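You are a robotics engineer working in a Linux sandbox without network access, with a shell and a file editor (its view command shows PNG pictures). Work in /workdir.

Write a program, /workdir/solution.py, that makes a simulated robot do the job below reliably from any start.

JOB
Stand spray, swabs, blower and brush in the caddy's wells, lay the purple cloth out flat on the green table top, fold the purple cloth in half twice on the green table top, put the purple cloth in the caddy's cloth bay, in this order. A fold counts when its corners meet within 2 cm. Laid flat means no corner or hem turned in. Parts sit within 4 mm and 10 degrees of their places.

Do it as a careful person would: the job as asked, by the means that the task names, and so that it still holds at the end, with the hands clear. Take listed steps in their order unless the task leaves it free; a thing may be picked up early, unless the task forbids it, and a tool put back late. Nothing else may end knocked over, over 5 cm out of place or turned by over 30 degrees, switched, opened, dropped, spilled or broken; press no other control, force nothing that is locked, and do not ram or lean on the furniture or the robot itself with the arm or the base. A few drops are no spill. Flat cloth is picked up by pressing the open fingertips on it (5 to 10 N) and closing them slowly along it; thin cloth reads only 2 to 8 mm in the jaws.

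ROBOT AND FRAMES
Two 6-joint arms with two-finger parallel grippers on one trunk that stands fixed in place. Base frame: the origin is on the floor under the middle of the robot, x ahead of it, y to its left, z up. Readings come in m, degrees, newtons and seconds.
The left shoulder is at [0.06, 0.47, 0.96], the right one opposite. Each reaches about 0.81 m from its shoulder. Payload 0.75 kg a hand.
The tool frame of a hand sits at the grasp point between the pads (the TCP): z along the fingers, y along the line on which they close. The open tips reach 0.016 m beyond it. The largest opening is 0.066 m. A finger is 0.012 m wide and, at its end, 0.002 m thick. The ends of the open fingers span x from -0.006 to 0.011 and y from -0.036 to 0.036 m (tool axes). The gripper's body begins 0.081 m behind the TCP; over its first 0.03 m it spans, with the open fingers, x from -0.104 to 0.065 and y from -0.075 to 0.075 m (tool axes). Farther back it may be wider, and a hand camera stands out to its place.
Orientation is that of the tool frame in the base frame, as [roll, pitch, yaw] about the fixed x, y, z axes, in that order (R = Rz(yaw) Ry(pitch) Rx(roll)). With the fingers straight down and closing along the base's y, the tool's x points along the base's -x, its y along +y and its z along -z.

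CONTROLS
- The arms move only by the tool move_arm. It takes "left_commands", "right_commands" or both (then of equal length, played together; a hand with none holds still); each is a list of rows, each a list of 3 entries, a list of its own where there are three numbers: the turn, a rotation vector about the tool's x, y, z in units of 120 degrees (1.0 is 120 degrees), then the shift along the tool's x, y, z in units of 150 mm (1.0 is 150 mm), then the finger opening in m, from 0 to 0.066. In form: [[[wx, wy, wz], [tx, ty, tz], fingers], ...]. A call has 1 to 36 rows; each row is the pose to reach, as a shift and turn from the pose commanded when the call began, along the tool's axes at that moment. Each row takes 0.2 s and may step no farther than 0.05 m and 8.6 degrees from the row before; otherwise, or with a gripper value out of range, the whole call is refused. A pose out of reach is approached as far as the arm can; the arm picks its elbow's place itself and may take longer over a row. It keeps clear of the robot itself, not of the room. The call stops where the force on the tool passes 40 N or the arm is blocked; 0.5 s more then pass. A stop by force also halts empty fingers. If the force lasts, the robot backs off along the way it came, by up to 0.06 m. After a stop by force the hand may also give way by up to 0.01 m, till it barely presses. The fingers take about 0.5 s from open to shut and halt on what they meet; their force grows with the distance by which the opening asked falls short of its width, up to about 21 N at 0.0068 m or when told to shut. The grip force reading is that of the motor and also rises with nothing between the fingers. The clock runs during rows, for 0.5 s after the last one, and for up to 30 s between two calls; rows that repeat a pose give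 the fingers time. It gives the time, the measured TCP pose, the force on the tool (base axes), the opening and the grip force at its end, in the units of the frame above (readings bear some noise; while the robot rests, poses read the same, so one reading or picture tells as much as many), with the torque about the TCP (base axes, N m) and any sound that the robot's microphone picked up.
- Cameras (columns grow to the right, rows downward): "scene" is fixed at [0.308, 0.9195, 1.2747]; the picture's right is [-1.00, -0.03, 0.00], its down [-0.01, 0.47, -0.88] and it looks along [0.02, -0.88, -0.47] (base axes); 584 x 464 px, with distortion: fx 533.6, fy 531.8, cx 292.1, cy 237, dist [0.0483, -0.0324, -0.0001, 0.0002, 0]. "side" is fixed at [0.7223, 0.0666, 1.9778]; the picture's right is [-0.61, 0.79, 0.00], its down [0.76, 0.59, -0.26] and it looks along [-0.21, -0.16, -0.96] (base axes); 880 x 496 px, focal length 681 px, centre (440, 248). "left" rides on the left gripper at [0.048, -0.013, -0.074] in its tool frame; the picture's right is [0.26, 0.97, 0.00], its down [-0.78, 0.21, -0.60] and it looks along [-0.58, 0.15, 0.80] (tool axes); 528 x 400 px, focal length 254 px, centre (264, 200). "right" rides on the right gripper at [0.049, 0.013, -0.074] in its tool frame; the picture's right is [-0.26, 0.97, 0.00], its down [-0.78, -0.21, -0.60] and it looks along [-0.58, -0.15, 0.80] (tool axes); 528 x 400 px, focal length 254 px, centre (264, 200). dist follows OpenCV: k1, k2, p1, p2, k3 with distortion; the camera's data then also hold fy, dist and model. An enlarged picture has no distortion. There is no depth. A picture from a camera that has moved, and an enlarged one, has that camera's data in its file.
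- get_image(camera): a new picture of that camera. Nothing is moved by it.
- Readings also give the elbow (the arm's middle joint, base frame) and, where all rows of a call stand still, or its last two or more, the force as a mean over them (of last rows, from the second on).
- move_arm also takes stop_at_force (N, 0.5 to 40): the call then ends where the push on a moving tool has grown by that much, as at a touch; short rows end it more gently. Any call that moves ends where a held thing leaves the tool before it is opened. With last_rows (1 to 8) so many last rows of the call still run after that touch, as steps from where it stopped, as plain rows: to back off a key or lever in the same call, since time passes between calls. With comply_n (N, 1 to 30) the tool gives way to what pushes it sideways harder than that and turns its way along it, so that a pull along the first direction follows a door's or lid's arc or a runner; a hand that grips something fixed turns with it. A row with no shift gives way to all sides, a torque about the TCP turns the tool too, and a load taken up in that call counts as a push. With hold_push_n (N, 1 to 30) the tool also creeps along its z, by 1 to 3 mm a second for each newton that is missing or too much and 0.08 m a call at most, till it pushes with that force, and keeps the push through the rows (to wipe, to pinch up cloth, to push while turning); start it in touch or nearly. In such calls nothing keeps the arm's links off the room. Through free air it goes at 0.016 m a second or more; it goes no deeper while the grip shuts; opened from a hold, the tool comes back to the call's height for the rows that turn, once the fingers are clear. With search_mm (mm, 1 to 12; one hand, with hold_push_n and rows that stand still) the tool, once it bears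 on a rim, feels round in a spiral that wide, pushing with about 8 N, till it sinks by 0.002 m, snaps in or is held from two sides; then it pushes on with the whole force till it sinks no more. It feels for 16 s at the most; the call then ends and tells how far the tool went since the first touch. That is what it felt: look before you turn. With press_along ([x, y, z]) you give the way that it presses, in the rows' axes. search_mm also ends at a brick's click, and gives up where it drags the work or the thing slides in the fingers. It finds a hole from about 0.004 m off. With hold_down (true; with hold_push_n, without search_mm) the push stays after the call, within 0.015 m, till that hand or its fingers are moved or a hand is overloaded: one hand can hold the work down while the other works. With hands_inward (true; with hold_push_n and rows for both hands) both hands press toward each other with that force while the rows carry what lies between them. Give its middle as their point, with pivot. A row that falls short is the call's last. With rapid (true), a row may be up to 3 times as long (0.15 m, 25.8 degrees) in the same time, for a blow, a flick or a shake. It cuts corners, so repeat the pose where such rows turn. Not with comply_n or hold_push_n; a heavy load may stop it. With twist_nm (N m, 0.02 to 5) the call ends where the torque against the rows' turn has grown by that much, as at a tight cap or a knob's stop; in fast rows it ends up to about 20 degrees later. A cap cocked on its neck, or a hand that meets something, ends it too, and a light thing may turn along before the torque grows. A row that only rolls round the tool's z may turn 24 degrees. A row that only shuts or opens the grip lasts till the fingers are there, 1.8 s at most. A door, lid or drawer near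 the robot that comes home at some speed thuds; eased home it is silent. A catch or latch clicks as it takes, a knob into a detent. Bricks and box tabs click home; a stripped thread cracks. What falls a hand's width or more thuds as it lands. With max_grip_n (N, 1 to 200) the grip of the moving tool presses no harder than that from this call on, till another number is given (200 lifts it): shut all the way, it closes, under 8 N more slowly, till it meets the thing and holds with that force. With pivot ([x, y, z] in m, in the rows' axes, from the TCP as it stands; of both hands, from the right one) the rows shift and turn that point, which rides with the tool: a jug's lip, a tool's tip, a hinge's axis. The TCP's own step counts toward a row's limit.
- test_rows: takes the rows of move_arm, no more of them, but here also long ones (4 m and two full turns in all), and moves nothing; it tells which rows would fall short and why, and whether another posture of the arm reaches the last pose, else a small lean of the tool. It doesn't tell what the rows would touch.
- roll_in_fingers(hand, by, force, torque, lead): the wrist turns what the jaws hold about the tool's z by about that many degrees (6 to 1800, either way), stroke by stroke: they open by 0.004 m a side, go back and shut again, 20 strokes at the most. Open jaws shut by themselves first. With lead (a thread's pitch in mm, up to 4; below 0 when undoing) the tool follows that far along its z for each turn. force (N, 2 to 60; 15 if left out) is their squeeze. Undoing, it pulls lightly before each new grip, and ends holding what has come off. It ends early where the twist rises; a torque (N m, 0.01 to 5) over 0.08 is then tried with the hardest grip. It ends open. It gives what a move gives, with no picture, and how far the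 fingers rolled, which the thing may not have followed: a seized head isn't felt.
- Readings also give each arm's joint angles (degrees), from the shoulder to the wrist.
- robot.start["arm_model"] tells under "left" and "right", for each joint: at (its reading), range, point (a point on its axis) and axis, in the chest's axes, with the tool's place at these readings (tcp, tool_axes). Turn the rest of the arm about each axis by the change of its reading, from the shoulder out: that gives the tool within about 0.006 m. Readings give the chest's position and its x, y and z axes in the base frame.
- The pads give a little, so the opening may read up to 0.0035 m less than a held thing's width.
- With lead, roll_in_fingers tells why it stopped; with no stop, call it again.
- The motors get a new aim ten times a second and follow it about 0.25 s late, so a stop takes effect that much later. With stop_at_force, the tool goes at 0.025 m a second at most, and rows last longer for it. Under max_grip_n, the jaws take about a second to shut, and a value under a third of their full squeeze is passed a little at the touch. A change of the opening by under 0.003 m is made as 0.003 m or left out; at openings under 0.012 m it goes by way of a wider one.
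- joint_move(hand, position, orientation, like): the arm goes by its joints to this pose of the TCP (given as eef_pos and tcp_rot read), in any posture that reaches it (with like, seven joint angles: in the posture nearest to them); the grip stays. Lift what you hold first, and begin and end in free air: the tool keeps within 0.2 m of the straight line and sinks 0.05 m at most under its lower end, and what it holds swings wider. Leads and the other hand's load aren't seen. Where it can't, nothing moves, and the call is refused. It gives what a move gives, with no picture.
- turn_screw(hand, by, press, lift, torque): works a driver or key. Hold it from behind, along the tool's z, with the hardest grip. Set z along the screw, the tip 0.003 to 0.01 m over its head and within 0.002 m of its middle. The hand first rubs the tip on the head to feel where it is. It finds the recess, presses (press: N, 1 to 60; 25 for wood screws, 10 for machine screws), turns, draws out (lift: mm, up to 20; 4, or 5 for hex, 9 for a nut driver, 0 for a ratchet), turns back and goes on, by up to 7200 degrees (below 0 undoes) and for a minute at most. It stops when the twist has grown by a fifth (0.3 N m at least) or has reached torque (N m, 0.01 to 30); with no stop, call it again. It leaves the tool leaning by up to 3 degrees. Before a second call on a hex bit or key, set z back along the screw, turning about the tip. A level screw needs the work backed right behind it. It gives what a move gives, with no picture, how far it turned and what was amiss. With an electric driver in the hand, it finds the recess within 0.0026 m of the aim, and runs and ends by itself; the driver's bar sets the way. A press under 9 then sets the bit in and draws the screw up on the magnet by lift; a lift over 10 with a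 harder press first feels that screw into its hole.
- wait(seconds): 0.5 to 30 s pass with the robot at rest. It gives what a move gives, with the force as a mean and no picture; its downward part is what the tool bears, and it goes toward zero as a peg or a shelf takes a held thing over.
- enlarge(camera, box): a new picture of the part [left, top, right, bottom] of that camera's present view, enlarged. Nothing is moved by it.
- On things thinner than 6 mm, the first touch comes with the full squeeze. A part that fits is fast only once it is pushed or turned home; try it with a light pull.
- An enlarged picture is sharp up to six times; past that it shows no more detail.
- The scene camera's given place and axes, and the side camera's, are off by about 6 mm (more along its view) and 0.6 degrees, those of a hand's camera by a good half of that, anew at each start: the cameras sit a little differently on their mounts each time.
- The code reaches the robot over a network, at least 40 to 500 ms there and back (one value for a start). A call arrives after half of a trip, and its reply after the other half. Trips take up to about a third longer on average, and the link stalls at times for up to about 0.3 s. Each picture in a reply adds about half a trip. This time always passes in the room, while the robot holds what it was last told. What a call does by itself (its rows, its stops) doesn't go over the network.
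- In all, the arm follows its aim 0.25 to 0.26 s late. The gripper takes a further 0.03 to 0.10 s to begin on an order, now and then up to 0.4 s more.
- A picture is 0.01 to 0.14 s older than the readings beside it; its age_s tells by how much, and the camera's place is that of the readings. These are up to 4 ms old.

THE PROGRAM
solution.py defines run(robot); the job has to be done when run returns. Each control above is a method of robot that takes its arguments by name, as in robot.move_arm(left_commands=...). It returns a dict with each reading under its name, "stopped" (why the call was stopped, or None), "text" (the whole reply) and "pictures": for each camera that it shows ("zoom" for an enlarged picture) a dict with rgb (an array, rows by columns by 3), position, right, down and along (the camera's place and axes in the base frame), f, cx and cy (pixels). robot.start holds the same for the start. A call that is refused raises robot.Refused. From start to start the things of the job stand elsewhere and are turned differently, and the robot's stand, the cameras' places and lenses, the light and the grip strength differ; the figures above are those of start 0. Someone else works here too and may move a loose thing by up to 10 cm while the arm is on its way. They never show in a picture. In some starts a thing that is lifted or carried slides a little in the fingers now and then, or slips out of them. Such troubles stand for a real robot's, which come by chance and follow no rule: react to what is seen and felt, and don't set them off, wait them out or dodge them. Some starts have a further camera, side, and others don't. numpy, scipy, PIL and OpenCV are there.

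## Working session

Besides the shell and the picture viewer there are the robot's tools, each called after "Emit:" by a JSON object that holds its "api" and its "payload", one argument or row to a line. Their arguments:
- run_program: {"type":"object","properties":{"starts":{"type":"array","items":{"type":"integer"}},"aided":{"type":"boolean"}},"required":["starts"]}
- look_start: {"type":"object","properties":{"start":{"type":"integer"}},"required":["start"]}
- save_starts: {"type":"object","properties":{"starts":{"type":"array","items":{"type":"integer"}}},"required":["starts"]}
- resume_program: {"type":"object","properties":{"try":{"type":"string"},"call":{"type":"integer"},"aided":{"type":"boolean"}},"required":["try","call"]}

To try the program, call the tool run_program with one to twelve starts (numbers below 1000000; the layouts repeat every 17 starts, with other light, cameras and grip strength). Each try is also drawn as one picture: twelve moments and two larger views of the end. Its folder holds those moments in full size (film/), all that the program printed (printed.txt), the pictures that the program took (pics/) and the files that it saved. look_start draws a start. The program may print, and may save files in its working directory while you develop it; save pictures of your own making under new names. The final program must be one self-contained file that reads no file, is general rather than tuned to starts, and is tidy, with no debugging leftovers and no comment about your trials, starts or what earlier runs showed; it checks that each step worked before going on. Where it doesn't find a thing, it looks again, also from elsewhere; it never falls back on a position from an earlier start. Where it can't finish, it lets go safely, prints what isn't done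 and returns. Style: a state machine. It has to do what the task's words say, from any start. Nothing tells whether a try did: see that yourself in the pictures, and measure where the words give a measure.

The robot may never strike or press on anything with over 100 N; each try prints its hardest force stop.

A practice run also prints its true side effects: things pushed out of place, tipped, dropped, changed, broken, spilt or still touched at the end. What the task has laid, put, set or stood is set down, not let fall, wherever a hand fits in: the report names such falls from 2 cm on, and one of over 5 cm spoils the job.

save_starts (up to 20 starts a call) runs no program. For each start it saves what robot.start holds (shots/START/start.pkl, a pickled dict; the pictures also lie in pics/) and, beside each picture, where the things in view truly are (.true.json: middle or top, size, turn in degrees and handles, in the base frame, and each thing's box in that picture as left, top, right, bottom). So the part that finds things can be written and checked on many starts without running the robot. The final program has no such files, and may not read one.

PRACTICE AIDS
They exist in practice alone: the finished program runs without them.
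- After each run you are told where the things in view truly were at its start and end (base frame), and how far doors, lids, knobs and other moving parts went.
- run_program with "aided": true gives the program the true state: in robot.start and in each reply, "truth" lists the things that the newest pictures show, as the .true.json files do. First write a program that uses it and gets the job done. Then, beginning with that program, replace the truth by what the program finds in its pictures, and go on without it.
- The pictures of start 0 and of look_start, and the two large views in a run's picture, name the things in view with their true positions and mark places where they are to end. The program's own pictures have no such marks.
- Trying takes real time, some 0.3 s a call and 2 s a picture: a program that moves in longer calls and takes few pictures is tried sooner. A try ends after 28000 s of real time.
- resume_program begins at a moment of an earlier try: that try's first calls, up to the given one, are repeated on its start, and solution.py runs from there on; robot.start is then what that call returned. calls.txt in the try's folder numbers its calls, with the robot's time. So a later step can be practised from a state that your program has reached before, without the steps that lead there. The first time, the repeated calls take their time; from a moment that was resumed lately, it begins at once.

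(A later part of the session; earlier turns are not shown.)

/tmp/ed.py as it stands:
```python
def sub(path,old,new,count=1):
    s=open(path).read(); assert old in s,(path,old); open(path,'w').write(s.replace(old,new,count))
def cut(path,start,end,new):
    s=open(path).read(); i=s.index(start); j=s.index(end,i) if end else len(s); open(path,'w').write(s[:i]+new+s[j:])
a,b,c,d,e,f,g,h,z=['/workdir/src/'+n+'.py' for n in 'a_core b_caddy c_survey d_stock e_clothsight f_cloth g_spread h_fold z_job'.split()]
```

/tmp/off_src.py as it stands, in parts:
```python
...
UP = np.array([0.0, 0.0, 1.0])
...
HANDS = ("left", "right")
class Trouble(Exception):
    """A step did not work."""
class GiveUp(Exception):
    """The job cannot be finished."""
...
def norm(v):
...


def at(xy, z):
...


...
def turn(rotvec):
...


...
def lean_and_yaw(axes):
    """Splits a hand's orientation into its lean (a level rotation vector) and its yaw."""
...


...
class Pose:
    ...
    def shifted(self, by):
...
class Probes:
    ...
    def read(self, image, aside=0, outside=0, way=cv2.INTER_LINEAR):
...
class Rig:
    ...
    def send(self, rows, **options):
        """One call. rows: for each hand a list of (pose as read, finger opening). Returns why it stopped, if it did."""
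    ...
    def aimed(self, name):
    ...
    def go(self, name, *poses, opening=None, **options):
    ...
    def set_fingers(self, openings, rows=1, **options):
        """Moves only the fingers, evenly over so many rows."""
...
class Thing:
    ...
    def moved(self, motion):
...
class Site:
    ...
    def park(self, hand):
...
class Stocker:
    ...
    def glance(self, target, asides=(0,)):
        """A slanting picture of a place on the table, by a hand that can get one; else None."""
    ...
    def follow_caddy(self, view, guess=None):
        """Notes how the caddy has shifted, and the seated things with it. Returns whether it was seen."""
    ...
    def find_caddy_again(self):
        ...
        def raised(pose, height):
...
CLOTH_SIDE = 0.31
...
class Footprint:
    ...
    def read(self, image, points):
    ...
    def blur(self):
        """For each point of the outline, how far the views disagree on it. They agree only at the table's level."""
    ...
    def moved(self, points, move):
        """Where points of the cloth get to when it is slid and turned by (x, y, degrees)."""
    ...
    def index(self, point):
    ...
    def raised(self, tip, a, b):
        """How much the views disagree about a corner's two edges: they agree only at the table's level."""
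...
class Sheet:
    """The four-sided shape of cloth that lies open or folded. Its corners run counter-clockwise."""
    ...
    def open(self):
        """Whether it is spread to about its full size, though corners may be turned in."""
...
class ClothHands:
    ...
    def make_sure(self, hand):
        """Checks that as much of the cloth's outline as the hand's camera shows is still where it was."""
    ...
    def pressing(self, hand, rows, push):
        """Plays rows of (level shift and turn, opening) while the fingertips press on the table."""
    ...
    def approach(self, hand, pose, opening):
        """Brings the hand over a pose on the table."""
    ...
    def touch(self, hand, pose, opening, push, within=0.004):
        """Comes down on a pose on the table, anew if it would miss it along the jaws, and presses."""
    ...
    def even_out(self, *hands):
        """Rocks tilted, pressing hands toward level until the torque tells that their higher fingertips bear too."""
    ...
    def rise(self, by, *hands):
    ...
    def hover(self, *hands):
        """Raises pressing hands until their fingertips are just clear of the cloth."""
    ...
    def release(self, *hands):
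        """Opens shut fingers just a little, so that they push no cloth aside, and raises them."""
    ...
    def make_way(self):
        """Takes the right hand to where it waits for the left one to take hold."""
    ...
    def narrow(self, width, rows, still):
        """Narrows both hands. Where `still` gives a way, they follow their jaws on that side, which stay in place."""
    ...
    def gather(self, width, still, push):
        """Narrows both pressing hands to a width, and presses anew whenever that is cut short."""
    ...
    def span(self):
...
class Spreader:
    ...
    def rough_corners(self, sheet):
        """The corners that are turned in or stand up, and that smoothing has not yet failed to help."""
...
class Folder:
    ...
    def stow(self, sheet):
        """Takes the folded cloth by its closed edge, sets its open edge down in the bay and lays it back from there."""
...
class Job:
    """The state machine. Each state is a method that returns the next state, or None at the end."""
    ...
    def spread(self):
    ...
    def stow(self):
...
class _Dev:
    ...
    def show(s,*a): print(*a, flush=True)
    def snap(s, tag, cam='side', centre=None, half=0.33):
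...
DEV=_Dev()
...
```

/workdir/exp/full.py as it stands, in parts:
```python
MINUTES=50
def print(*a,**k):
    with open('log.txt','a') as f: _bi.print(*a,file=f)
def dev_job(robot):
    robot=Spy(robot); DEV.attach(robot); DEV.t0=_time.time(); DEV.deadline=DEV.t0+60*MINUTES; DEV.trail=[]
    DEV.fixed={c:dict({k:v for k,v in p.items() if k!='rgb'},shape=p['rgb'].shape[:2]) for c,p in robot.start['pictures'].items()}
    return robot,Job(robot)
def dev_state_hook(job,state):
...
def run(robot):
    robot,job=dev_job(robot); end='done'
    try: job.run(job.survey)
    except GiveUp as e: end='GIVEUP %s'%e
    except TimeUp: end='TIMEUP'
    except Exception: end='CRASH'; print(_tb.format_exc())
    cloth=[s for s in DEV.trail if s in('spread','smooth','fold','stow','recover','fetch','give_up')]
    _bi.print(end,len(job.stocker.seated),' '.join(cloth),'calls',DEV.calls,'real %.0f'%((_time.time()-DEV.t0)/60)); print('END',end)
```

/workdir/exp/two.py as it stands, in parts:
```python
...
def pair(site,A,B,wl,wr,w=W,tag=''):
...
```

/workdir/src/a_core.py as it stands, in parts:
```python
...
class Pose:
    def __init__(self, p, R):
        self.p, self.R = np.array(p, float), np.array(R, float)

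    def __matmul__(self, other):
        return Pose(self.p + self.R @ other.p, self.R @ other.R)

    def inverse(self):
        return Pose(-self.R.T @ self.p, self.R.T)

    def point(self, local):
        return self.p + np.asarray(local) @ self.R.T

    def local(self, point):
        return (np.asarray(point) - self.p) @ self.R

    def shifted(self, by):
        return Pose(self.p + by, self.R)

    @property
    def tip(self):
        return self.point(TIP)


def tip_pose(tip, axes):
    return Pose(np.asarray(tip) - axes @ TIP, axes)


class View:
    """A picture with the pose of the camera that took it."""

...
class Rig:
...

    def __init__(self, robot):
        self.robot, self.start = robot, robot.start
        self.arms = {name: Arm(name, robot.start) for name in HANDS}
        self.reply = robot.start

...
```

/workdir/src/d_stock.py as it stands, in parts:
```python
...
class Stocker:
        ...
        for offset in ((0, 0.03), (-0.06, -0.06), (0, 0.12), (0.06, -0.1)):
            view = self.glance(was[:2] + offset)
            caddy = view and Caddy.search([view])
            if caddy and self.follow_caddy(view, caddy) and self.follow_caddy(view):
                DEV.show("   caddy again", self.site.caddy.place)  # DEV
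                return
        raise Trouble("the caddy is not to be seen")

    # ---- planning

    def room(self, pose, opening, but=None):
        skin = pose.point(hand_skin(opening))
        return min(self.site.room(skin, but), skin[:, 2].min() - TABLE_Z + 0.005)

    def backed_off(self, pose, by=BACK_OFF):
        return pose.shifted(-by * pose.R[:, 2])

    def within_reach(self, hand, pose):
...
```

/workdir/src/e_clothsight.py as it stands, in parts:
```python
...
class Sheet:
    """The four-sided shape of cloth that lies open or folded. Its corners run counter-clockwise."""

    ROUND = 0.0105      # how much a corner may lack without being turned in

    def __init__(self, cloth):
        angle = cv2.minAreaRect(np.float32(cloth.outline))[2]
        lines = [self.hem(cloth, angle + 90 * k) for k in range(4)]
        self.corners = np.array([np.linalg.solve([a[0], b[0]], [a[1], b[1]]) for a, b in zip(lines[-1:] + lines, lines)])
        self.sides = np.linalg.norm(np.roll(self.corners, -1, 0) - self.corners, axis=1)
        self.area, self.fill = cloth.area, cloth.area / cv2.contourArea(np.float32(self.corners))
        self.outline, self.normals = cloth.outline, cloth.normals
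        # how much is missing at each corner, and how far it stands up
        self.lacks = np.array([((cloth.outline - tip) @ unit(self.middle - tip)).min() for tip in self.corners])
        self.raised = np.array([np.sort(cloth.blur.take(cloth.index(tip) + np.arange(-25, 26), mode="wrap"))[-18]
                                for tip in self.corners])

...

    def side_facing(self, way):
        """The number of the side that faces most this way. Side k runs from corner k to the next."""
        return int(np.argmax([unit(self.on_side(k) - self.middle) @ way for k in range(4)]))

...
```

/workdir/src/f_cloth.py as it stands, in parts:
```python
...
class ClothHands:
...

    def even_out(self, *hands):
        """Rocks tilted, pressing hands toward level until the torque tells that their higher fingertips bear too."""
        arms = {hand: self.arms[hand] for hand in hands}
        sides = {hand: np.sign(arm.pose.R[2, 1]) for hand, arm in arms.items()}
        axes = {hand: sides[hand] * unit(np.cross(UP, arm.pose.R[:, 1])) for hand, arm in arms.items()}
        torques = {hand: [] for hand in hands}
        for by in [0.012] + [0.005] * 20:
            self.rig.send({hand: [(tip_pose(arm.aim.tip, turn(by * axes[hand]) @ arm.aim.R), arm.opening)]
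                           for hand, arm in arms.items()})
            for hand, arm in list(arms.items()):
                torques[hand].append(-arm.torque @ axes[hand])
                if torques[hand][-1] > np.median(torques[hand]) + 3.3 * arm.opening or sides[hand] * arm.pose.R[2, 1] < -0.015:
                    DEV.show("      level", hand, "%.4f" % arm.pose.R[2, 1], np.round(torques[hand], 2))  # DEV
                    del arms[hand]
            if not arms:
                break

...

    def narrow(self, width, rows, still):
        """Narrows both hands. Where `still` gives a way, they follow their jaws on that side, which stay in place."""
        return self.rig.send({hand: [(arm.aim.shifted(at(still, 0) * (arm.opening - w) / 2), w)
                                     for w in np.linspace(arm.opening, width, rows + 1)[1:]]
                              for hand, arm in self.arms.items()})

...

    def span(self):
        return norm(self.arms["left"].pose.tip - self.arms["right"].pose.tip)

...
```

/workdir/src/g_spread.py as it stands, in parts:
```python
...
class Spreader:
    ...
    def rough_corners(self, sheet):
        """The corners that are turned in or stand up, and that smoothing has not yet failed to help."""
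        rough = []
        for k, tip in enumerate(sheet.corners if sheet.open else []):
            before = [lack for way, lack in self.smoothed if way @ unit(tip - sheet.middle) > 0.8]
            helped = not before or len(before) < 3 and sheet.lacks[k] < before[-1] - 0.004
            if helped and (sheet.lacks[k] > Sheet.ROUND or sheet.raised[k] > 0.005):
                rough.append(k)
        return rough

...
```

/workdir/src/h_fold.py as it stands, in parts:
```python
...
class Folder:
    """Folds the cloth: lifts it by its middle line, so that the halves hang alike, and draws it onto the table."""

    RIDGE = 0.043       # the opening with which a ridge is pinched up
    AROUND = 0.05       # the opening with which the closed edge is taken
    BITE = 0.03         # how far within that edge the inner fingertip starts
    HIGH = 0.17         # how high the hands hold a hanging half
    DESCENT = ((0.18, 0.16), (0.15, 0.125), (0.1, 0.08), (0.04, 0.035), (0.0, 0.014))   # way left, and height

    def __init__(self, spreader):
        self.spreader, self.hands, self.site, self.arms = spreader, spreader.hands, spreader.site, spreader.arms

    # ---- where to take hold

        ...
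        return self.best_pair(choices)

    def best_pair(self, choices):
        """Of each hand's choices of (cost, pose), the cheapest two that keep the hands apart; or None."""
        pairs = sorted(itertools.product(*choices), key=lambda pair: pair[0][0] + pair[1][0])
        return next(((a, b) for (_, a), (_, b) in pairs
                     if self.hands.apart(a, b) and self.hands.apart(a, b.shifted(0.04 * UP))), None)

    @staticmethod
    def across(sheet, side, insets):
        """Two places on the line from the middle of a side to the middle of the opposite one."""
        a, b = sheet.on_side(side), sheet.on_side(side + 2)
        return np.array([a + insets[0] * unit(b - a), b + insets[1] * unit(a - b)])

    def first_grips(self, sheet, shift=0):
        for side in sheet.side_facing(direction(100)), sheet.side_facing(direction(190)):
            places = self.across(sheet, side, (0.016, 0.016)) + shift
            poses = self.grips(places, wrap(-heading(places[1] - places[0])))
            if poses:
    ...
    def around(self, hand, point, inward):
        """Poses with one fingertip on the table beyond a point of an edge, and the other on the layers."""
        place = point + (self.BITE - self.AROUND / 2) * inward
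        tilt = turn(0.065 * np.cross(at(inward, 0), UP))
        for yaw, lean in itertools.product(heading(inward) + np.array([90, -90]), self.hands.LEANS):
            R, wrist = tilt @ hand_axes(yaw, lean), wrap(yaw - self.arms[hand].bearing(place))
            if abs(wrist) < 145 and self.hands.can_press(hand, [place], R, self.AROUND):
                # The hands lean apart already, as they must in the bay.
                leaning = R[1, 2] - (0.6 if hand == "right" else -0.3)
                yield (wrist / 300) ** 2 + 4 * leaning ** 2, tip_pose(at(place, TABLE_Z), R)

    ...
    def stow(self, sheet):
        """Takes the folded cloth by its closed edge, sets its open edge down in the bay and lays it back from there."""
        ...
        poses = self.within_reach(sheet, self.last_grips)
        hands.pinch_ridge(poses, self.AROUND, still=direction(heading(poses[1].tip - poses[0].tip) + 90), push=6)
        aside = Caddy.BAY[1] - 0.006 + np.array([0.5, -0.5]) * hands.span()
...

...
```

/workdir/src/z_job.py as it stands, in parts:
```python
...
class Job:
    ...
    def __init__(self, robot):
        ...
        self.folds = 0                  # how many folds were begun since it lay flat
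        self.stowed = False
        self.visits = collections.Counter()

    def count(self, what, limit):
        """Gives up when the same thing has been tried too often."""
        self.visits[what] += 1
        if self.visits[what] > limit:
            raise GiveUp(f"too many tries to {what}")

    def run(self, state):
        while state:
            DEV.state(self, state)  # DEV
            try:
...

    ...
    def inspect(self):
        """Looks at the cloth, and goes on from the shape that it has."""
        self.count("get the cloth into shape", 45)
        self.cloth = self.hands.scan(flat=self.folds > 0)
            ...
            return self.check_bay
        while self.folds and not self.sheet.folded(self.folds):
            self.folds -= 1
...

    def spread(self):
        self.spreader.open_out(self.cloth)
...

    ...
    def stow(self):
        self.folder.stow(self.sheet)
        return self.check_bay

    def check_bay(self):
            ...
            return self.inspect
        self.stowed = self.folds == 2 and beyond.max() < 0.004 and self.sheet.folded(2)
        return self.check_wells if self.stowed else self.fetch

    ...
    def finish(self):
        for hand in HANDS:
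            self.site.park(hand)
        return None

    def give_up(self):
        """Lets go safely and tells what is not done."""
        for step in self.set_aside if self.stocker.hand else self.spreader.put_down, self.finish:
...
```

```bash
cd /workdir && cp -r src /tmp/src_ctx19 && python - <<'EOF'
exec(open('/tmp/ed.py').read())
# ---- ridge
cut(f,'    def even_out(self, *hands):','        arms = {hand','''    def even_out(self, hands, least):
        """Rocks tilted, pressing hands toward level until their higher fingertips bear too, or the slope is the least."""
''')
sub(f,"sides[hand] * arm.pose.R[2, 1] < -0.015:","sides[hand] * arm.pose.R[2, 1] < least:")
cut(f,'    def narrow(self, width, rows, still):','    def span(self):','''    def gather(self, hands, width, still, push):
        """Narrows pressing hands to a width. Where `still` gives a way, their jaws on that side stay in place."""
        arms = {hand: self.arms[hand] for hand in hands}
        for _ in range(4):
            count = round((max(arm.opening for arm in arms.values()) - width) / 0.005)
            rows = {hand: [(arm.aim.shifted(at(still, 0) * (arm.opening - w) / 2), w)
                           for w in np.linspace(arm.opening, width, max(count, 0) + 1)[1:]] for hand, arm in arms.items()}
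            if count < 1 or not self.rig.send(rows):
                return
            DEV.show("        cut short at", [a.width for a in self.arms.values()], [a.force for a in self.arms.values()])  # DEV
            for hand, arm in arms.items():
                self.pressing(hand, [((0, 0), max(arm.width, width))] * 6, push)

    def shut(self, hands):
        """Shuts hands slowly. Returns those in which the cloth has wedged crosswise instead of folding."""
        for width, rows in ((0.007, 3), (0.003, 1), (0.0, 1)):
            self.rig.set_fingers(dict.fromkeys(hands, width), rows)
        DEV.moved(self, "shut"); DEV.snap("ridge")  # DEV
        return [hand for hand in hands if self.arms[hand].width > 0.0055]

    def raise_ridge(self, poses, gap, still):
        """Presses hands on their poses, gathers the cloth, and shuts them just clear of the table."""
        push, width, slope = (6, 0.017, 0.025) if norm(still) else (self.PUSH, 0.015, -0.015)
        for hand, pose in poses.items():
            self.touch(hand, pose, gap, push, within=0.0015)
        self.even_out(poses, slope)
        DEV.show("   ridge", *[(((self.arms[h].pose.tip - p.tip) * 1e3).round(1), "yaw %.0f lean %.0f slope %.3f" % (lean_and_yaw(p.R)[1], np.degrees(norm(lean_and_yaw(p.R)[0])), self.arms[h].pose.R[2, 1]), self.arms[h].force) for h, p in poses.items()]); DEV.moved(self, None)  # DEV
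        self.gather(poses, width, still, push)
        DEV.moved(self, "gathered")  # DEV
        self.hover(*poses)
        return self.shut(poses)

    def pinch_ridge(self, poses, gap, still=(0, 0)):
        """Both hands pinch at once, which raises a straight ridge between them."""
        self.make_way()
        self.approach("left", poses[0], gap)
        self.make_sure("left")
        poses = dict(zip(HANDS, poses))
        wedged = self.raise_ridge(poses, gap, still)
        if len(wedged) == 1:    # lifted by the other hand, the ridge sharpens
            DEV.show("   !! wedged 1", wedged)  # DEV
            other = HANDS[wedged[0] == "left"]
            self.rig.set_fingers({wedged[0]: 0.017}, rows=2)
            self.rig.go(other, self.rig.aimed(other).shifted(0.012 * UP), step=0.006)
            wedged = self.shut(wedged)
        if wedged:              # a wider bite on one side makes it fold elsewhere
            DEV.show("   !! wedged 2", wedged)  # DEV
            self.release(*wedged)
            wider = {hand: poses[hand].shifted(0.007 * at(still if norm(still) else poses[hand].R[:, 1], 0)) for hand in wedged}
            wedged = self.raise_ridge(wider, gap + 0.014, still)
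        self.rise(0.02, *HANDS)
        if wedged or not all(map(self.holds, HANDS)):
            raise Trouble("a hand got no proper hold of the cloth")

''')
sub(h,"RIDGE = 0.043 ","RIDGE = 0.038 ")
sub(h,"BITE = 0.03  ","BITE = 0.034 ")
sub(h,"turn(0.065 * np.cross(at(inward","turn(0.08 * np.cross(at(inward")
sub(h," + 90), push=6)"," + 90))")
# ---- checks
sub(e,'''    ROUND = 0.0105      # how much a corner may lack without being turned in
''','''    ROUND = 0.008       # how much a corner may lack without being turned in
    # after one fold and after two: the range of the shorter sides, of the longer ones, and what a corner may lack
    FOLDED = {1: ((0.14, 0.163), (0.27, 0.324), 0.011), 2: ((0.12, 0.164), (0.12, 0.164), 0.009)}
''')
cut(e,'''    @property
    def flat(self):''','    def side_facing','''    def flat(self, slack):
        return (self.sides.min() > 0.95 * CLOTH_SIDE - slack and self.area ** 0.5 > CLOTH_SIDE - 0.004 - slack / 2
                and self.lacks.max() < self.ROUND + slack)

    def folded(self, times, slack):
        """Whether it has the size of the cloth folded in half so often; layers that don't meet make it larger."""
        *ranges, lack = self.FOLDED[times]
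        pairs = sorted((self.sides[::2], self.sides[1::2]), key=sum)
        return (self.fill > 0.9 and self.lacks.max() < lack + slack
                and all(low - slack < pair.min() and pair.max() < high + slack for pair, (low, high) in zip(pairs, ranges)))

''')
sub(e,'''        # how much is missing at each corner, and how far it stands up
''','''        # how much is missing at each corner
''')
cut(e,"        self.raised = np.array([np.sort(cloth.blur","\n    @staticmethod\n    def hem",'''        self.raised = np.array([np.sort(cloth.blur.take(cloth.index(tip) + np.arange(-25, 26), mode="wrap"))[-18] for tip in self.corners])  # DEV
''')
sub(g,'"""The corners that are turned in or stand up, and that','"""The corners that are turned in, and that')
sub(g,"if helped and (sheet.lacks[k] > Sheet.ROUND or sheet.raised[k] > 0.005):","if helped and sheet.lacks[k] > Sheet.ROUND:")
# ---- caddy
sub(d,'''    # ---- planning
''','''    def check_caddy(self):
        view = self.glance(self.site.caddy.pose.p)
        if not (view and self.follow_caddy(view)):
            self.find_caddy_again()

    # ---- planning
''')
# ---- job
sub(z,'''    def __init__(self, robot):
''','''    TIME = 4600     # the seconds that the job may take
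    SLACK = 0.004   # how much a shape of the cloth may be off beyond its aim, and still be within what is asked

    def __init__(self, robot):
''')
sub(z,'''        self.stowed = False
''','''        self.neat = True                # whether each shape since then was clearly within what is asked
        self.stowed = False
''')
sub(z,'''    def run(self, state):
''','''    @property
    def time(self):
        return self.site.rig.reply["time_s"]

    @property
    def slack(self):
        """How far off a shape is put up with. It grows as the time for another try runs out."""
        return np.interp(self.time, [900, self.TIME - 1000, self.TIME - 300], [0, self.SLACK, 0.025])

    def run(self, state):
''')
sub(z,'''        if self.visits[what] > limit:
            raise GiveUp(f"too many tries to {what}")
''','''        if self.visits[what] > limit or self.time > self.TIME:
            raise GiveUp(f"too many tries to {what}")
''')
sub(z,'"""Gives up when the same thing has been tried too often."""','"""Gives up when the same thing has been tried too often, or too long."""')
sub(z,'self.count("get the cloth into shape", 45)','self.count("get the cloth into shape", 80)')
cut(z,"        while self.folds and not self.sheet.folded(self.folds):","    def spread(self):",'''        while self.folds and not self.sheet.folded(self.folds, self.slack):
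            self.folds -= 1
        if self.folds:
            self.neat &= self.sheet.folded(self.folds, self.SLACK)
            return self.fold if self.folds == 1 else self.stow
        if self.spreader.rough_corners(self.sheet):
            return self.smooth
        self.neat = self.sheet.flat(self.SLACK)
        return self.fold if self.sheet.flat(self.slack) else self.spread

''')
sub(z,'''        self.folder.stow(self.sheet)
''','''        self.stocker.check_caddy()
        self.folder.stow(self.sheet)
''')
sub(z,"beyond.max() < 0.004 and self.sheet.folded(2)","beyond.max() < 0.004 and self.sheet.folded(2, self.slack + 0.01)")
sub(z,'''            self.site.park(hand)
        return None
''','''            self.site.park(hand)
        if self.stowed and not self.neat:
            print("not sure: the cloth's corners may not meet within 2 cm")
        return None
''')
EOF
grep -n "\.flat\b\|even_out\|pinch_ridge\|\.folded(" -r src exp/full.py exp/res.py dev/t_fold.py dev/t_spread.py; cat dev/t_fold.py; sed -n 1,60p dev/t_spread.py
```

```text
src/f_cloth.py:212:    def even_out(self, hands, least):
src/f_cloth.py:366:        self.even_out(poses, slope)
src/f_cloth.py:373:    def pinch_ridge(self, poses, gap, still=(0, 0)):
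src/z_job.py:139:        while self.folds and not self.sheet.folded(self.folds, self.slack):
src/z_job.py:142:            self.neat &= self.sheet.folded(self.folds, self.SLACK)
src/z_job.py:146:        self.neat = self.sheet.flat(self.SLACK)
src/z_job.py:147:        return self.fold if self.sheet.flat(self.slack) else self.spread
src/z_job.py:176:        self.stowed = self.folds == 2 and beyond.max() < 0.004 and self.sheet.folded(2, self.slack + 0.01)
src/h_fold.py:123:        hands.pinch_ridge(self.within_reach(sheet, self.first_grips), self.RIDGE)
src/h_fold.py:134:        hands.pinch_ridge(self.within_reach(sheet, self.second_grips), self.RIDGE)
src/h_fold.py:143:        hands.pinch_ridge(poses, self.AROUND, still=direction(heading(poses[1].tip - poses[0].tip) + 90))
import sys; sys.path.insert(0,'/workdir/dev')
from t_spread import *
import traceback as _tb
def rect(o,w,h,ang=0):
    s=Sheet.__new__(Sheet); c=o+np.array([w/2,-h/2]); R=spin(ang)[:2,:2]
    s.corners=c+np.array([[w,h],[-w,h],[-w,-h],[w,-h]])/2@R.T
    s.outline=np.concatenate([np.linspace(s.corners[k],s.corners[(k+1)%4],50) for k in range(4)]); s.misfit=0; s.sides=np.linalg.norm(np.roll(s.corners,-1,0)-s.corners,axis=1)
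    s.moved_onto=lambda cloth,by,edge: rect(o+by,w,h,ang); return s
for k in map(int,sys.argv[2:]):
    site=layout(k); fake(site,False); H=ClothHands(site); S=Spreader(H); F=Folder(S); F.far_corner=lambda g,a:g; DEV.ways=1; H.scan=lambda **k:type('C',(),dict(outline=np.zeros((1,2)),area=1));H.make_sure=lambda h:None; DEV.sheet=lambda *a:None; Sheet.__init__=lambda s,c:None; H.middle=np.zeros(2)
    print('==== layout',k,site.table.low,site.caddy.place); t=time.time(); x0=max(S.edge,.25)
    for c,step,sh in (('1',F.fold_once,rect(np.array([x0+.02,S.wall-.022]),.31,.31)),('2',F.fold_again,rect(np.array([x0+.022,S.wall-.025]),.31,.155)),('3',F.stow,rect(np.array([x0+.02,S.wall-.026]),.16,.157))):
        if c not in sys.argv[1]: continue
        site.park('left'); site.park('right'); print('--',step.__name__)
        try: step(sh)
        except Trouble as e: print("TROUBLE",e); print(*[l for l in _tb.format_exc().splitlines() if "line" in l],sep="\n"); site=layout(k); fake(site,False); H.site=S.site=F.site=site; H.rig=site.rig; H.arms=S.arms=F.arms=site.arms
    print('cpu %.1f'%(time.time()-t))
import sys; sys.path.insert(0,'/workdir/dev')
from fake import *
import time
def square(site,o,ang=0,S=.303):
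    fp=Footprint.__new__(Footprint); c=o+np.array([S/2,-S/2]); half=.25
    fp.cell=.001; fp.origin=c-half; g=np.arange(500)*.001; P=np.stack(np.broadcast_arrays(fp.origin[0]+g[None],fp.origin[1]+g[:,None]),-1)-c
    fp.mask=(abs(P@direction(ang))<S/2)&(abs(P@direction(ang+90))<S/2); fp.layers=np.float32([fp.mask]*2); fp.seen=np.ones((2,500,500),bool); fp.pictures=[np.ones((500,500,3),'f')*100]*2
    contour=max(cv2.findContours(np.uint8(fp.mask),cv2.RETR_EXTERNAL,cv2.CHAIN_APPROX_NONE)[0],key=len); fp.outline=fp.evenly(fp.origin+contour[:,0]*.001); fp.middle=c; fp.found=True; fp.area=S*S; fp.known=fp.seen[0]
    return fp
def layout(k):
    site=off_site('/workdir/states/%d.pkl'%{14:12,6:12,1:4}.get(k,k))
    d={14:(-.05,0),6:(0,-.05),1:(0,-.05)}.get(k,(0,0))
    site.table.low=site.table.low+d; site.table.high=site.table.high+d; site.caddy=Caddy(*(site.caddy.place+[*d,0]))
    for n in SHAPES: site.things[n]=Thing(n,site.caddy.well(n,Caddy.FLOOR_Z))
    return site
if __name__=='__main__':
  for k in map(int,sys.argv[2:]):
   for ang in eval(sys.argv[1]):
    site=layout(k); fake(site,False); H=ClothHands(site); S=Spreader(H); H.stretch=lambda:.225; H.middle=np.zeros(2)
    print('==== layout',k,ang,site.table.low,site.caddy.place); t=time.time()
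    o=np.array([S.edge+.03+.13*np.sin(np.radians(abs(ang))),S.wall-.03-.14*np.sin(np.radians(abs(ang)))]); done=[]
    sh,lay,un=S.shift,S.lay,H.unpinch
    def shift(c,m): sh(c,m); done.append(m)
    def lay2(*a): lay(*a); done.append(None)
    def un2(h,o): a=H.arms[h]; print('   un',h,a.pose.tip.round(3),'yaw %.0f lean %.0f'%(lean_and_yaw(a.pose.R)[1],np.degrees(norm(lean_and_yaw(a.pose.R)[0])))); un(h,o)
    S.shift,S.lay,H.unpinch=shift,lay2,un2; H.slide=lambda h,by,t=0:print('   slide',h,by,t,H.arms[h].pose.tip.round(3),'yaw %.0f'%lean_and_yaw(H.arms[h].pose.R)[1])
    try:
        for _ in range(4):
            S.open_out(square(site,o,ang))
            if done[-1] is None: break
            o=o+done[-1][:2]; ang+=done[-1][2]
    except Trouble as e: print('TROUBLE',e)
    print('cpu %.1f'%(time.time()-t))
```

```bash
cd /workdir && python - <<'EOF'
s=open('exp/full.py').read()
s=s.replace("MINUTES=50","MINUTES=60")
s=s.replace("def dev_job(robot):","""class DevJob(Job):
    def next_thing(self):
        s=super().next_thing()
        if s==self.finish and AGAIN:
            print('FINISHED'); DEV.trail.append('FINISHED'); self.stowed=False; return self.fetch
        return s
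AGAIN=True
def dev_job(robot):""").replace("return robot,Job(robot)","return robot,DevJob(robot)").replace("'fetch','give_up')","'fetch','give_up','FINISHED')")
open('exp/full.py','w').write(s)
EOF
python build.py exp/full.py && (timeout 280 python dev/t_fold.py 123 4 0 12 2>&1 | grep -v "^      " | cut -c1-200 | tail -50)
```

```text
built 3024 lines
==== layout 4 [ 0.276 -0.644] [0.4899 0.2002 0.0329]
-- fold_once
   ridge (array([ 0.8, -1.3,  9.9]), 'yaw -90 lean 20 slope -0.019', array([ 0.1, -0.8, -0.2])) (array([ 1.8, -0.3,  6.1]), 'yaw -90 lean 2 slope -0.018', array([-0.5, -0.6,  0.3]))
   widths [0.0025, 0.0025]
-- fold_again
   ridge (array([ 0.7, -1.2, 11.1]), 'yaw -91 lean 30 slope -0.019', array([ 0.1, -0.8, -0.2])) (array([1.4, 0.1, 7.2]), 'yaw -90 lean 10 slope -0.018', array([-0.5, -0.6,  0.3]))
   widths [0.0025, 0.0025]
-- stow
   nearer [ 0.02  -0.014] misfit 0.0000
   ridge (array([ 0.5, -1.6, 11.2]), 'yaw -91 lean 30 slope 0.023', array([ 0.1, -0.8, -0.2])) (array([ 1.8, -0.2,  7. ]), 'yaw -90 lean 11 slope 0.021', array([-0.5, -0.6,  0.3]))
   widths [0.0025, 0.0025]
cpu 1.9
==== layout 0 [ 0.328 -0.648] [ 0.5544  0.1884 -0.0004]
-- fold_once
   ridge (array([ 0.9, -1.1, 11.4]), 'yaw -91 lean 37 slope -0.019', array([-0.4,  0.1,  0.6])) (array([1.5, 0.8, 6.9]), 'yaw -90 lean 2 slope -0.019', array([ 0.1, -0.9, -0.2]))
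   widths [0.0025, 0.0025]
-- fold_again
   nearer [-0.012 -0.001] misfit 0.0000
   ridge (array([ 0.9, -1.1, 11.4]), 'yaw -91 lean 37 slope -0.019', array([-0.4,  0.1,  0.6])) (array([1.2, 1. , 7.1]), 'yaw -90 lean 2 slope -0.019', array([ 0.1, -0.9, -0.2]))
   widths [0.0025, 0.0025]
-- stow
   ridge (array([ 0.9, -1.1, 10.4]), 'yaw -91 lean 30 slope 0.023', array([-0.4,  0.1,  0.6])) (array([1.2, 1.6, 9.5]), 'yaw -89 lean 20 slope 0.023', array([ 0.1, -0.9, -0.2]))
   widths [0.0025, 0.0025]
cpu 2.0
==== layout 12 [ 0.228 -0.648] [0.4535 0.1904 0.0035]
-- fold_once
   ridge (array([ 0.9, -1.3,  8.3]), 'yaw -90 lean 10 slope -0.019', array([ 0.7, -0.4,  0.3])) (array([1.6, 0.8, 6.8]), 'yaw -90 lean 2 slope -0.019', array([ 0.1, -0.3,  0.4]))
   widths [0.0025, 0.0025]
-- fold_again
   ridge (array([ 0.9, -1.3,  8.3]), 'yaw 90 lean 10 slope 0.019', array([ 0.7, -0.4,  0.3])) (array([1.1, 1. , 8.1]), 'yaw -90 lean 10 slope -0.019', array([ 0.1, -0.3,  0.4]))
   widths [0.0025, 0.0025]
-- stow
   nearer [ 0.025 -0.014] misfit 0.0000
   ridge (array([ 0.7, -1.4, 10.7]), 'yaw -91 lean 30 slope 0.023', array([ 0.7, -0.4,  0.3])) (array([1.1, 1.5, 8.1]), 'yaw -90 lean 11 slope 0.023', array([ 0.1, -0.3,  0.4]))
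   widths [0.0025, 0.0025]
cpu 2.2
```

Emit:
{"api": "run_program", "payload": {
  "starts": [17,18,19,20,21,22,23,25,27,29,30,31],
  "aided": true
}}

```text
start 17: the program ran to its end; ended at 1241 s after 535 calls; force stops 0; side effects: cc cloth is still touched; picture: runs/093_start17/film.png
truly, at the start (base frame, m): blue spray bottle middle [0.383, 0.363, 0.79], turned -73.0 degrees; white swab pot middle [0.384, 0.099, 0.777], turned -104.0 degrees; red dust blower middle [0.397, 0.283, 0.794], turned -102.0 degrees; dusting brush middle [0.426, -0.048, 0.793], turned -92.0 degrees; purple cloth middle [0.571, -0.291, 0.756], its own corners [[0.569, -0.184, 0.741], [0.54, -0.269, 0.741], [0.559, -0.428, 0.741], [0.637, -0.219, 0.741]], 25% lying open; green table top top [0.586, -0.108, 0.74], turned 90.0 degrees; caddy's cloth bay top [0.55, 0.126, 0.744], turned -90.0 degrees; yellow cleaning caddy middle [0.55, 0.19, 0.753], turned -90.0 degrees
truly, at the end (base frame, m): blue spray bottle middle [0.627, 0.325, 0.794], turned -54.0 degrees; white swab pot middle [0.578, 0.326, 0.781], turned -72.0 degrees; red dust blower middle [0.522, 0.327, 0.798], turned -91.0 degrees; dusting brush middle [0.472, 0.327, 0.797], turned -42.0 degrees; purple cloth middle [0.419, -0.148, 0.954], its own corners [[0.435, -0.262, 1.075], [0.453, -0.04, 1.068], [0.442, -0.019, 0.804], [0.416, -0.309, 0.838]], 16% lying open; green table top top [0.586, -0.108, 0.74], turned 90.0 degrees; caddy's cloth bay top [0.549, 0.128, 0.744], turned -90.0 degrees
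TIMEUP 4 spread spread spread spread spread spread smooth spread fold fold spread spread spread spread spread calls 535 real 60

start 18: the program ran to its end; ended at 1157 s after 580 calls; force stops 0; side effects: cc cloth is still touched; picture: runs/093_start18/film.png
truly, at the start (base frame, m): blue spray bottle middle [0.306, 0.267, 0.79], turned 93.0 degrees; white swab pot middle [0.324, 0.344, 0.777], turned 157.0 degrees; red dust blower middle [0.342, 0.102, 0.794], turned -179.0 degrees; dusting brush middle [0.364, -0.125, 0.793], turned 58.0 degrees; purple cloth middle [0.583, -0.287, 0.755], its own corners [[0.62, -0.194, 0.741], [0.562, -0.253, 0.741], [0.531, -0.408, 0.741], [0.672, -0.253, 0.741]], 24% lying open; green table top top [0.537, -0.158, 0.74], turned 90.0 degrees; caddy's cloth bay top [0.5, 0.076, 0.744], turned -90.0 degrees; yellow cleaning caddy middle [0.5, 0.14, 0.753], turned -90.0 degrees
truly, at the end (base frame, m): blue spray bottle middle [0.577, 0.275, 0.794], turned 142.0 degrees; white swab pot middle [0.527, 0.274, 0.781], turned 165.0 degrees; red dust blower middle [0.471, 0.275, 0.798], turned -167.0 degrees; dusting brush middle [0.421, 0.275, 0.797], turned 68.0 degrees; purple cloth middle [0.448, -0.266, 0.744], its own corners [[0.468, -0.413, 0.747], [0.316, -0.334, 0.743], [0.441, -0.049, 0.741], [0.327, -0.265, 0.741]], 48% lying open; green table top top [0.537, -0.158, 0.74], turned 90.0 degrees; caddy's cloth bay top [0.5, 0.076, 0.744], turned -90.0 degrees; yellow cleaning caddy middle [0.5, 0.14, 0.753], turned -90.0 degrees
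TIMEUP 4 spread spread spread smooth spread smooth spread fold fold stow fetch spread spread spread calls 580 real 60

start 19: the program ran to its end; ended at 1263 s after 665 calls; force stops 0; side effects: cc cloth is still touched; picture: runs/093_start19/film.png
truly, at the start (base frame, m): blue spray bottle middle [0.393, -0.064, 0.79], turned -43.0 degrees; white swab pot middle [0.376, 0.125, 0.777], turned 11.0 degrees; red dust blower middle [0.392, 0.261, 0.794], turned -163.0 degrees; dusting brush middle [0.463, -0.053, 0.793], turned -91.0 degrees; purple cloth middle [0.514, -0.256, 0.759], its own corners [[0.554, -0.138, 0.741], [0.504, -0.201, 0.741], [0.423, -0.349, 0.741], [0.574, -0.265, 0.742]], 19% lying open; green table top top [0.586, -0.108, 0.74], turned 90.0 degrees; caddy's cloth bay top [0.55, 0.126, 0.744], turned -90.0 degrees; yellow cleaning caddy middle [0.55, 0.19, 0.753], turned -90.0 degrees
truly, at the end (base frame, m): blue spray bottle middle [0.629, 0.327, 0.794], turned -14.0 degrees; white swab pot middle [0.58, 0.327, 0.781], turned 42.0 degrees; red dust blower middle [0.523, 0.328, 0.798], turned -119.0 degrees; dusting brush middle [0.474, 0.328, 0.797], turned -43.0 degrees; purple cloth middle [0.519, -0.151, 0.742], its own corners [[0.665, -0.308, 0.741], [0.38, -0.306, 0.741], [0.359, 0.002, 0.741], [0.671, 0.005, 0.741]], 93% lying open; green table top top [0.586, -0.108, 0.74], turned 90.0 degrees; caddy's cloth bay top [0.55, 0.128, 0.744], turned -91.0 degrees; yellow cleaning caddy middle [0.551, 0.193, 0.753], turned -91.0 degrees
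TIMEUP 4 spread spread spread spread spread spread spread spread spread smooth spread spread smooth smooth spread smooth spread spread fold recover calls 665 real 60

start 20: the program ran to its end; ended at 501 s after 305 calls; force stops 0; side effects: none; picture: runs/093_start20/film.png
truly, at the start (base frame, m): blue spray bottle middle [0.345, 0.308, 0.79], turned 56.0 degrees; white swab pot middle [0.314, 0.147, 0.777], turned -174.0 degrees; red dust blower middle [0.334, 0.236, 0.794], turned -68.0 degrees; dusting brush middle [0.306, 0.041, 0.793], turned -149.0 degrees; purple cloth middle [0.588, -0.215, 0.753], its own corners [[0.579, -0.1, 0.75], [0.541, -0.179, 0.741], [0.562, -0.341, 0.741], [0.681, -0.206, 0.741]], 24% lying open; green table top top [0.536, -0.108, 0.74], turned 90.0 degrees; caddy's cloth bay top [0.5, 0.126, 0.744], turned -90.0 degrees; yellow cleaning caddy middle [0.5, 0.19, 0.753], turned -90.0 degrees
truly, at the end (base frame, m): blue spray bottle middle [0.578, 0.324, 0.794], turned 70.0 degrees; white swab pot middle [0.369, 0.357, 0.777], turned -143.0 degrees; red dust blower middle [0.334, 0.236, 0.794], turned -68.0 degrees; dusting brush middle [0.306, 0.041, 0.793], turned -149.0 degrees; purple cloth middle [0.588, -0.215, 0.753], its own corners [[0.579, -0.1, 0.75], [0.541, -0.179, 0.741], [0.562, -0.341, 0.741], [0.681, -0.206, 0.741]], 24% lying open; green table top top [0.536, -0.108, 0.74], turned 90.0 degrees; caddy's cloth bay top [0.5, 0.125, 0.744], turned -90.0 degrees; yellow cleaning caddy middle [0.501, 0.19, 0.753], turned -90.0 degrees
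done 1 give_up calls 305 real 12

start 21: the program ran to its end; ended at 1222 s after 643 calls; force stops 0; side effects: cc cloth is still touched; picture: runs/093_start21/film.png
truly, at the start (base frame, m): blue spray bottle middle [0.47, 0.416, 0.79], turned 52.0 degrees; white swab pot middle [0.353, 0.114, 0.777], turned -90.0 degrees; red dust blower middle [0.34, -0.086, 0.794], turned 46.0 degrees; dusting brush middle [0.345, 0.265, 0.793], turned 165.0 degrees; purple cloth middle [0.505, -0.21, 0.756], its own corners [[0.49, -0.1, 0.741], [0.473, -0.185, 0.74], [0.472, -0.333, 0.741], [0.578, -0.176, 0.741]], 21% lying open; green table top top [0.536, -0.108, 0.74], turned 90.0 degrees; caddy's cloth bay top [0.5, 0.126, 0.744], turned -90.0 degrees; yellow cleaning caddy middle [0.5, 0.19, 0.753], turned -90.0 degrees
truly, at the end (base frame, m): blue spray bottle middle [0.578, 0.328, 0.794], turned 43.0 degrees; white swab pot middle [0.529, 0.327, 0.781], turned -100.0 degrees; red dust blower middle [0.472, 0.328, 0.798], turned 90.0 degrees; dusting brush middle [0.421, 0.33, 0.797], turned -180.0 degrees; purple cloth middle [0.465, -0.079, 0.743], its own corners [[0.61, -0.138, 0.741], [0.606, -0.158, 0.746], [0.317, -0.161, 0.741], [0.314, -0.137, 0.741]], 47% lying open; green table top top [0.536, -0.108, 0.74], turned 90.0 degrees; caddy's cloth bay top [0.5, 0.129, 0.744], turned -90.0 degrees; yellow cleaning caddy middle [0.5, 0.194, 0.753], turned -90.0 degrees
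TIMEUP 4 spread spread spread smooth spread smooth spread fold fold spread spread spread spread spread spread spread fold fold calls 643 real 60

start 22: the program ran to its end; ended at 1182 s after 593 calls; force stops 0; side effects: cc cloth is still touched; picture: runs/093_start22/film.png
truly, at the start (base frame, m): blue spray bottle middle [0.35, 0.375, 0.79], turned -92.0 degrees; white swab pot middle [0.451, -0.05, 0.777], turned 40.0 degrees; red dust blower middle [0.332, 0.161, 0.794], turned 61.0 degrees; dusting brush middle [0.315, 0.068, 0.793], turned 55.0 degrees; purple cloth middle [0.552, -0.198, 0.757], its own corners [[0.536, -0.084, 0.741], [0.509, -0.179, 0.74], [0.552, -0.325, 0.741], [0.595, -0.147, 0.741]], 22% lying open; green table top top [0.536, -0.108, 0.74], turned 90.0 degrees; caddy's cloth bay top [0.5, 0.126, 0.744], turned -90.0 degrees; yellow cleaning caddy middle [0.5, 0.19, 0.753], turned -90.0 degrees
truly, at the end (base frame, m): blue spray bottle middle [0.577, 0.325, 0.794], turned -90.0 degrees; white swab pot middle [0.529, 0.326, 0.781], turned 76.0 degrees; red dust blower middle [0.471, 0.326, 0.798], turned 89.0 degrees; dusting brush middle [0.421, 0.326, 0.797], turned 106.0 degrees; purple cloth middle [0.406, -0.172, 0.746], its own corners [[0.294, -0.041, 0.741], [0.319, -0.028, 0.741], [0.368, -0.335, 0.742], [0.389, -0.334, 0.742]], 43% lying open; green table top top [0.536, -0.108, 0.74], turned 90.0 degrees; caddy's cloth bay top [0.5, 0.126, 0.744], turned -90.0 degrees; yellow cleaning caddy middle [0.501, 0.191, 0.753], turned -90.0 degrees
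TIMEUP 4 spread spread spread spread spread spread spread spread spread spread smooth spread smooth fold spread spread spread spread calls 593 real 60

start 23: the program ran to its end; ended at 1140 s after 590 calls; force stops 0; side effects: cc cloth is still touched; picture: runs/093_start23/film.png
truly, at the start (base frame, m): blue spray bottle middle [0.308, 0.324, 0.79], turned -14.0 degrees; white swab pot middle [0.31, -0.099, 0.777], turned -27.0 degrees; red dust blower middle [0.258, 0.215, 0.794], turned 77.0 degrees; dusting brush middle [0.27, 0.0, 0.793], turned 87.0 degrees; purple cloth middle [0.443, -0.366, 0.759], its own corners [[0.427, -0.244, 0.741], [0.413, -0.341, 0.741], [0.442, -0.511, 0.741], [0.493, -0.34, 0.741]], 21% lying open; green table top top [0.486, -0.158, 0.74], turned 90.0 degrees; caddy's cloth bay top [0.45, 0.076, 0.744], turned -90.0 degrees; yellow cleaning caddy middle [0.45, 0.14, 0.753], turned -90.0 degrees
truly, at the end (base frame, m): blue spray bottle middle [0.528, 0.275, 0.794], turned -6.0 degrees; white swab pot middle [0.479, 0.275, 0.781], turned 13.0 degrees; red dust blower middle [0.423, 0.276, 0.798], turned 101.0 degrees; dusting brush middle [0.373, 0.275, 0.797], turned 150.0 degrees; purple cloth middle [0.325, -0.228, 0.991], its own corners [[0.33, -0.166, 0.801], [0.348, -0.312, 0.927], [0.349, -0.286, 1.041], [0.352, -0.087, 1.071]], 23% lying open; green table top top [0.486, -0.158, 0.74], turned 90.0 degrees; caddy's cloth bay top [0.451, 0.077, 0.744], turned -90.0 degrees
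TIMEUP 4 spread spread spread smooth smooth spread smooth spread fold fold spread spread spread spread spread spread calls 590 real 60

start 25: the program ran to its end; ended at 604 s after 529 calls; force stops 0; side effects: cc cloth on the floor; picture: runs/093_start25/film.png
truly, at the start (base frame, m): blue spray bottle middle [0.382, 0.226, 0.79], turned 176.0 degrees; white swab pot middle [0.383, 0.048, 0.777], turned -91.0 degrees; red dust blower middle [0.388, 0.308, 0.794], turned 49.0 degrees; dusting brush middle [0.436, -0.126, 0.793], turned -31.0 degrees; purple cloth middle [0.645, -0.292, 0.754], its own corners [[0.637, -0.18, 0.741], [0.604, -0.265, 0.741], [0.595, -0.412, 0.741], [0.7, -0.298, 0.742]], 27% lying open; green table top top [0.586, -0.158, 0.74], turned 90.0 degrees; caddy's cloth bay top [0.55, 0.076, 0.744], turned -90.0 degrees; yellow cleaning caddy middle [0.55, 0.14, 0.753], turned -90.0 degrees
truly, at the end (base frame, m): blue spray bottle middle [0.628, 0.273, 0.794], turned -146.0 degrees; white swab pot middle [0.578, 0.274, 0.781], turned -59.0 degrees; red dust blower middle [0.522, 0.274, 0.798], turned 50.0 degrees; dusting brush middle [0.472, 0.274, 0.797], turned 16.0 degrees; purple cloth middle [0.33, 0.037, 0.014], its own corners [[0.252, 0.043, 0.008], [0.499, 0.008, 0.031], [0.314, 0.227, 0.001], [0.209, 0.036, 0.048]], 57% lying open; green table top top [0.586, -0.158, 0.74], turned 90.0 degrees; caddy's cloth bay top [0.551, 0.075, 0.744], turned -90.0 degrees
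done 4 spread spread recover recover recover recover recover recover recover recover recover recover recover recover recover recover recover recover recover recover recover recover recover recover recover recover recover recover give_up calls 529 real 30

start 27: the program ran to its end; ended at 1159 s after 592 calls; force stops 0; side effects: none; picture: runs/093_start27/film.png
truly, at the start (base frame, m): blue spray bottle middle [0.339, 0.039, 0.79], turned -131.0 degrees; white swab pot middle [0.328, 0.124, 0.777], turned -54.0 degrees; red dust blower middle [0.325, 0.372, 0.794], turned 102.0 degrees; dusting brush middle [0.35, 0.262, 0.793], turned 43.0 degrees; purple cloth middle [0.547, -0.225, 0.762], its own corners [[0.535, -0.107, 0.741], [0.516, -0.201, 0.741], [0.536, -0.353, 0.741], [0.583, -0.186, 0.741]], 19% lying open; green table top top [0.536, -0.108, 0.74], turned 90.0 degrees; caddy's cloth bay top [0.5, 0.126, 0.744], turned -90.0 degrees; yellow cleaning caddy middle [0.5, 0.19, 0.753], turned -90.0 degrees
truly, at the end (base frame, m): blue spray bottle middle [0.577, 0.326, 0.794], turned -90.0 degrees; white swab pot middle [0.528, 0.326, 0.781], turned -15.0 degrees; red dust blower middle [0.471, 0.325, 0.798], turned 103.0 degrees; dusting brush middle [0.421, 0.326, 0.797], turned 42.0 degrees; purple cloth middle [0.496, -0.13, 0.75], its own corners [[0.641, -0.163, 0.741], [0.608, -0.125, 0.741], [0.463, -0.113, 0.754], [0.362, -0.217, 0.741]], 39% lying open; green table top top [0.536, -0.108, 0.74], turned 90.0 degrees; caddy's cloth bay top [0.5, 0.127, 0.744], turned -90.0 degrees; yellow cleaning caddy middle [0.5, 0.191, 0.753], turned -90.0 degrees
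TIMEUP 4 spread spread spread spread smooth smooth smooth smooth spread smooth spread fold fold spread spread calls 592 real 60

start 29: the program ran to its end; ended at 1080 s after 546 calls; force stops 0; side effects: cc cloth is still touched; picture: runs/093_start29/film.png
truly, at the start (base frame, m): blue spray bottle middle [0.259, 0.268, 0.79], turned -91.0 degrees; white swab pot middle [0.282, 0.407, 0.777], turned -134.0 degrees; red dust blower middle [0.296, 0.2, 0.794], turned 79.0 degrees; dusting brush middle [0.423, -0.036, 0.793], turned 76.0 degrees; purple cloth middle [0.48, -0.183, 0.756], its own corners [[0.473, -0.072, 0.741], [0.448, -0.149, 0.741], [0.43, -0.322, 0.745], [0.561, -0.164, 0.741]], 24% lying open; green table top top [0.486, -0.108, 0.74], turned 90.0 degrees; caddy's cloth bay top [0.45, 0.126, 0.744], turned -90.0 degrees; yellow cleaning caddy middle [0.45, 0.19, 0.753], turned -90.0 degrees
truly, at the end (base frame, m): blue spray bottle middle [0.527, 0.324, 0.794], turned -33.0 degrees; white swab pot middle [0.477, 0.325, 0.781], turned -138.0 degrees; red dust blower middle [0.421, 0.325, 0.798], turned 91.0 degrees; dusting brush middle [0.372, 0.324, 0.797], turned 105.0 degrees; purple cloth middle [0.433, -0.153, 0.743], its own corners [[0.559, -0.247, 0.741], [0.572, 0.007, 0.741], [0.292, -0.008, 0.741], [0.301, -0.307, 0.745]], 88% lying open; green table top top [0.486, -0.108, 0.74], turned 90.0 degrees; caddy's cloth bay top [0.45, 0.126, 0.744], turned -90.0 degrees; yellow cleaning caddy middle [0.45, 0.19, 0.753], turned -90.0 degrees
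TIMEUP 4 spread spread spread spread spread spread spread spread spread spread spread spread recover spread spread spread smooth spread calls 546 real 60

start 30: the program ran to its end; ended at 1224 s after 611 calls; force stops 0; side effects: none; picture: runs/093_start30/film.png
truly, at the start (base frame, m): blue spray bottle middle [0.382, 0.377, 0.79], turned 169.0 degrees; white swab pot middle [0.385, 0.173, 0.777], turned -86.0 degrees; red dust blower middle [0.37, 0.273, 0.794], turned -161.0 degrees; dusting brush middle [0.379, 0.096, 0.793], turned 105.0 degrees; purple cloth middle [0.568, -0.193, 0.757], its own corners [[0.556, -0.079, 0.741], [0.543, -0.155, 0.741], [0.522, -0.302, 0.741], [0.629, -0.169, 0.741]], 22% lying open; green table top top [0.587, -0.108, 0.74], turned 90.0 degrees; caddy's cloth bay top [0.55, 0.126, 0.744], turned -90.0 degrees; yellow cleaning caddy middle [0.55, 0.19, 0.753], turned -90.0 degrees
truly, at the end (base frame, m): blue spray bottle middle [0.628, 0.324, 0.794], turned 171.0 degrees; white swab pot middle [0.579, 0.324, 0.781], turned -60.0 degrees; red dust blower middle [0.522, 0.325, 0.798], turned -147.0 degrees; dusting brush middle [0.471, 0.326, 0.797], turned 135.0 degrees; purple cloth middle [0.511, -0.077, 0.743], its own corners [[0.673, -0.145, 0.741], [0.668, -0.139, 0.741], [0.363, -0.147, 0.753], [0.363, -0.166, 0.752]], 49% lying open; green table top top [0.587, -0.108, 0.74], turned 90.0 degrees; caddy's cloth bay top [0.55, 0.126, 0.744], turned -90.0 degrees; yellow cleaning caddy middle [0.551, 0.191, 0.753], turned -90.0 degrees
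TIMEUP 4 spread spread spread spread spread fold fold spread spread spread spread spread spread spread spread spread spread fold calls 611 real 60

start 31: the program ran to its end; ended at 1036 s after 555 calls; force stops 0; side effects: cc cloth is still touched; picture: runs/093_start31/film.png
truly, at the start (base frame, m): blue spray bottle middle [0.241, 0.327, 0.79], turned 9.0 degrees; white swab pot middle [0.23, 0.119, 0.777], turned -56.0 degrees; red dust blower middle [0.229, 0.233, 0.794], turned 4.0 degrees; dusting brush middle [0.227, -0.075, 0.793], turned -28.0 degrees; purple cloth middle [0.395, -0.216, 0.754], its own corners [[0.383, -0.095, 0.741], [0.348, -0.179, 0.74], [0.341, -0.326, 0.741], [0.454, -0.198, 0.741]], 26% lying open; green table top top [0.437, -0.108, 0.74], turned 90.0 degrees; caddy's cloth bay top [0.4, 0.126, 0.744], turned -90.0 degrees; yellow cleaning caddy middle [0.4, 0.19, 0.753], turned -90.0 degrees
truly, at the end (base frame, m): blue spray bottle middle [0.476, 0.325, 0.794], turned -3.0 degrees; white swab pot middle [0.427, 0.325, 0.781], turned -58.0 degrees; red dust blower middle [0.372, 0.324, 0.798], turned -12.0 degrees; dusting brush middle [0.32, 0.325, 0.797], turned -28.0 degrees; purple cloth middle [0.277, -0.08, 1.039], its own corners [[0.221, -0.026, 0.952], [0.284, -0.179, 1.077], [0.296, -0.176, 1.071], [0.217, -0.08, 0.954]], 18% lying open; green table top top [0.437, -0.108, 0.74], turned 90.0 degrees; caddy's cloth bay top [0.401, 0.126, 0.744], turned -90.0 degrees
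TIMEUP 4 spread spread spread smooth spread spread spread fold fold stow FINISHED fetch spread spread calls 555 real 60
```

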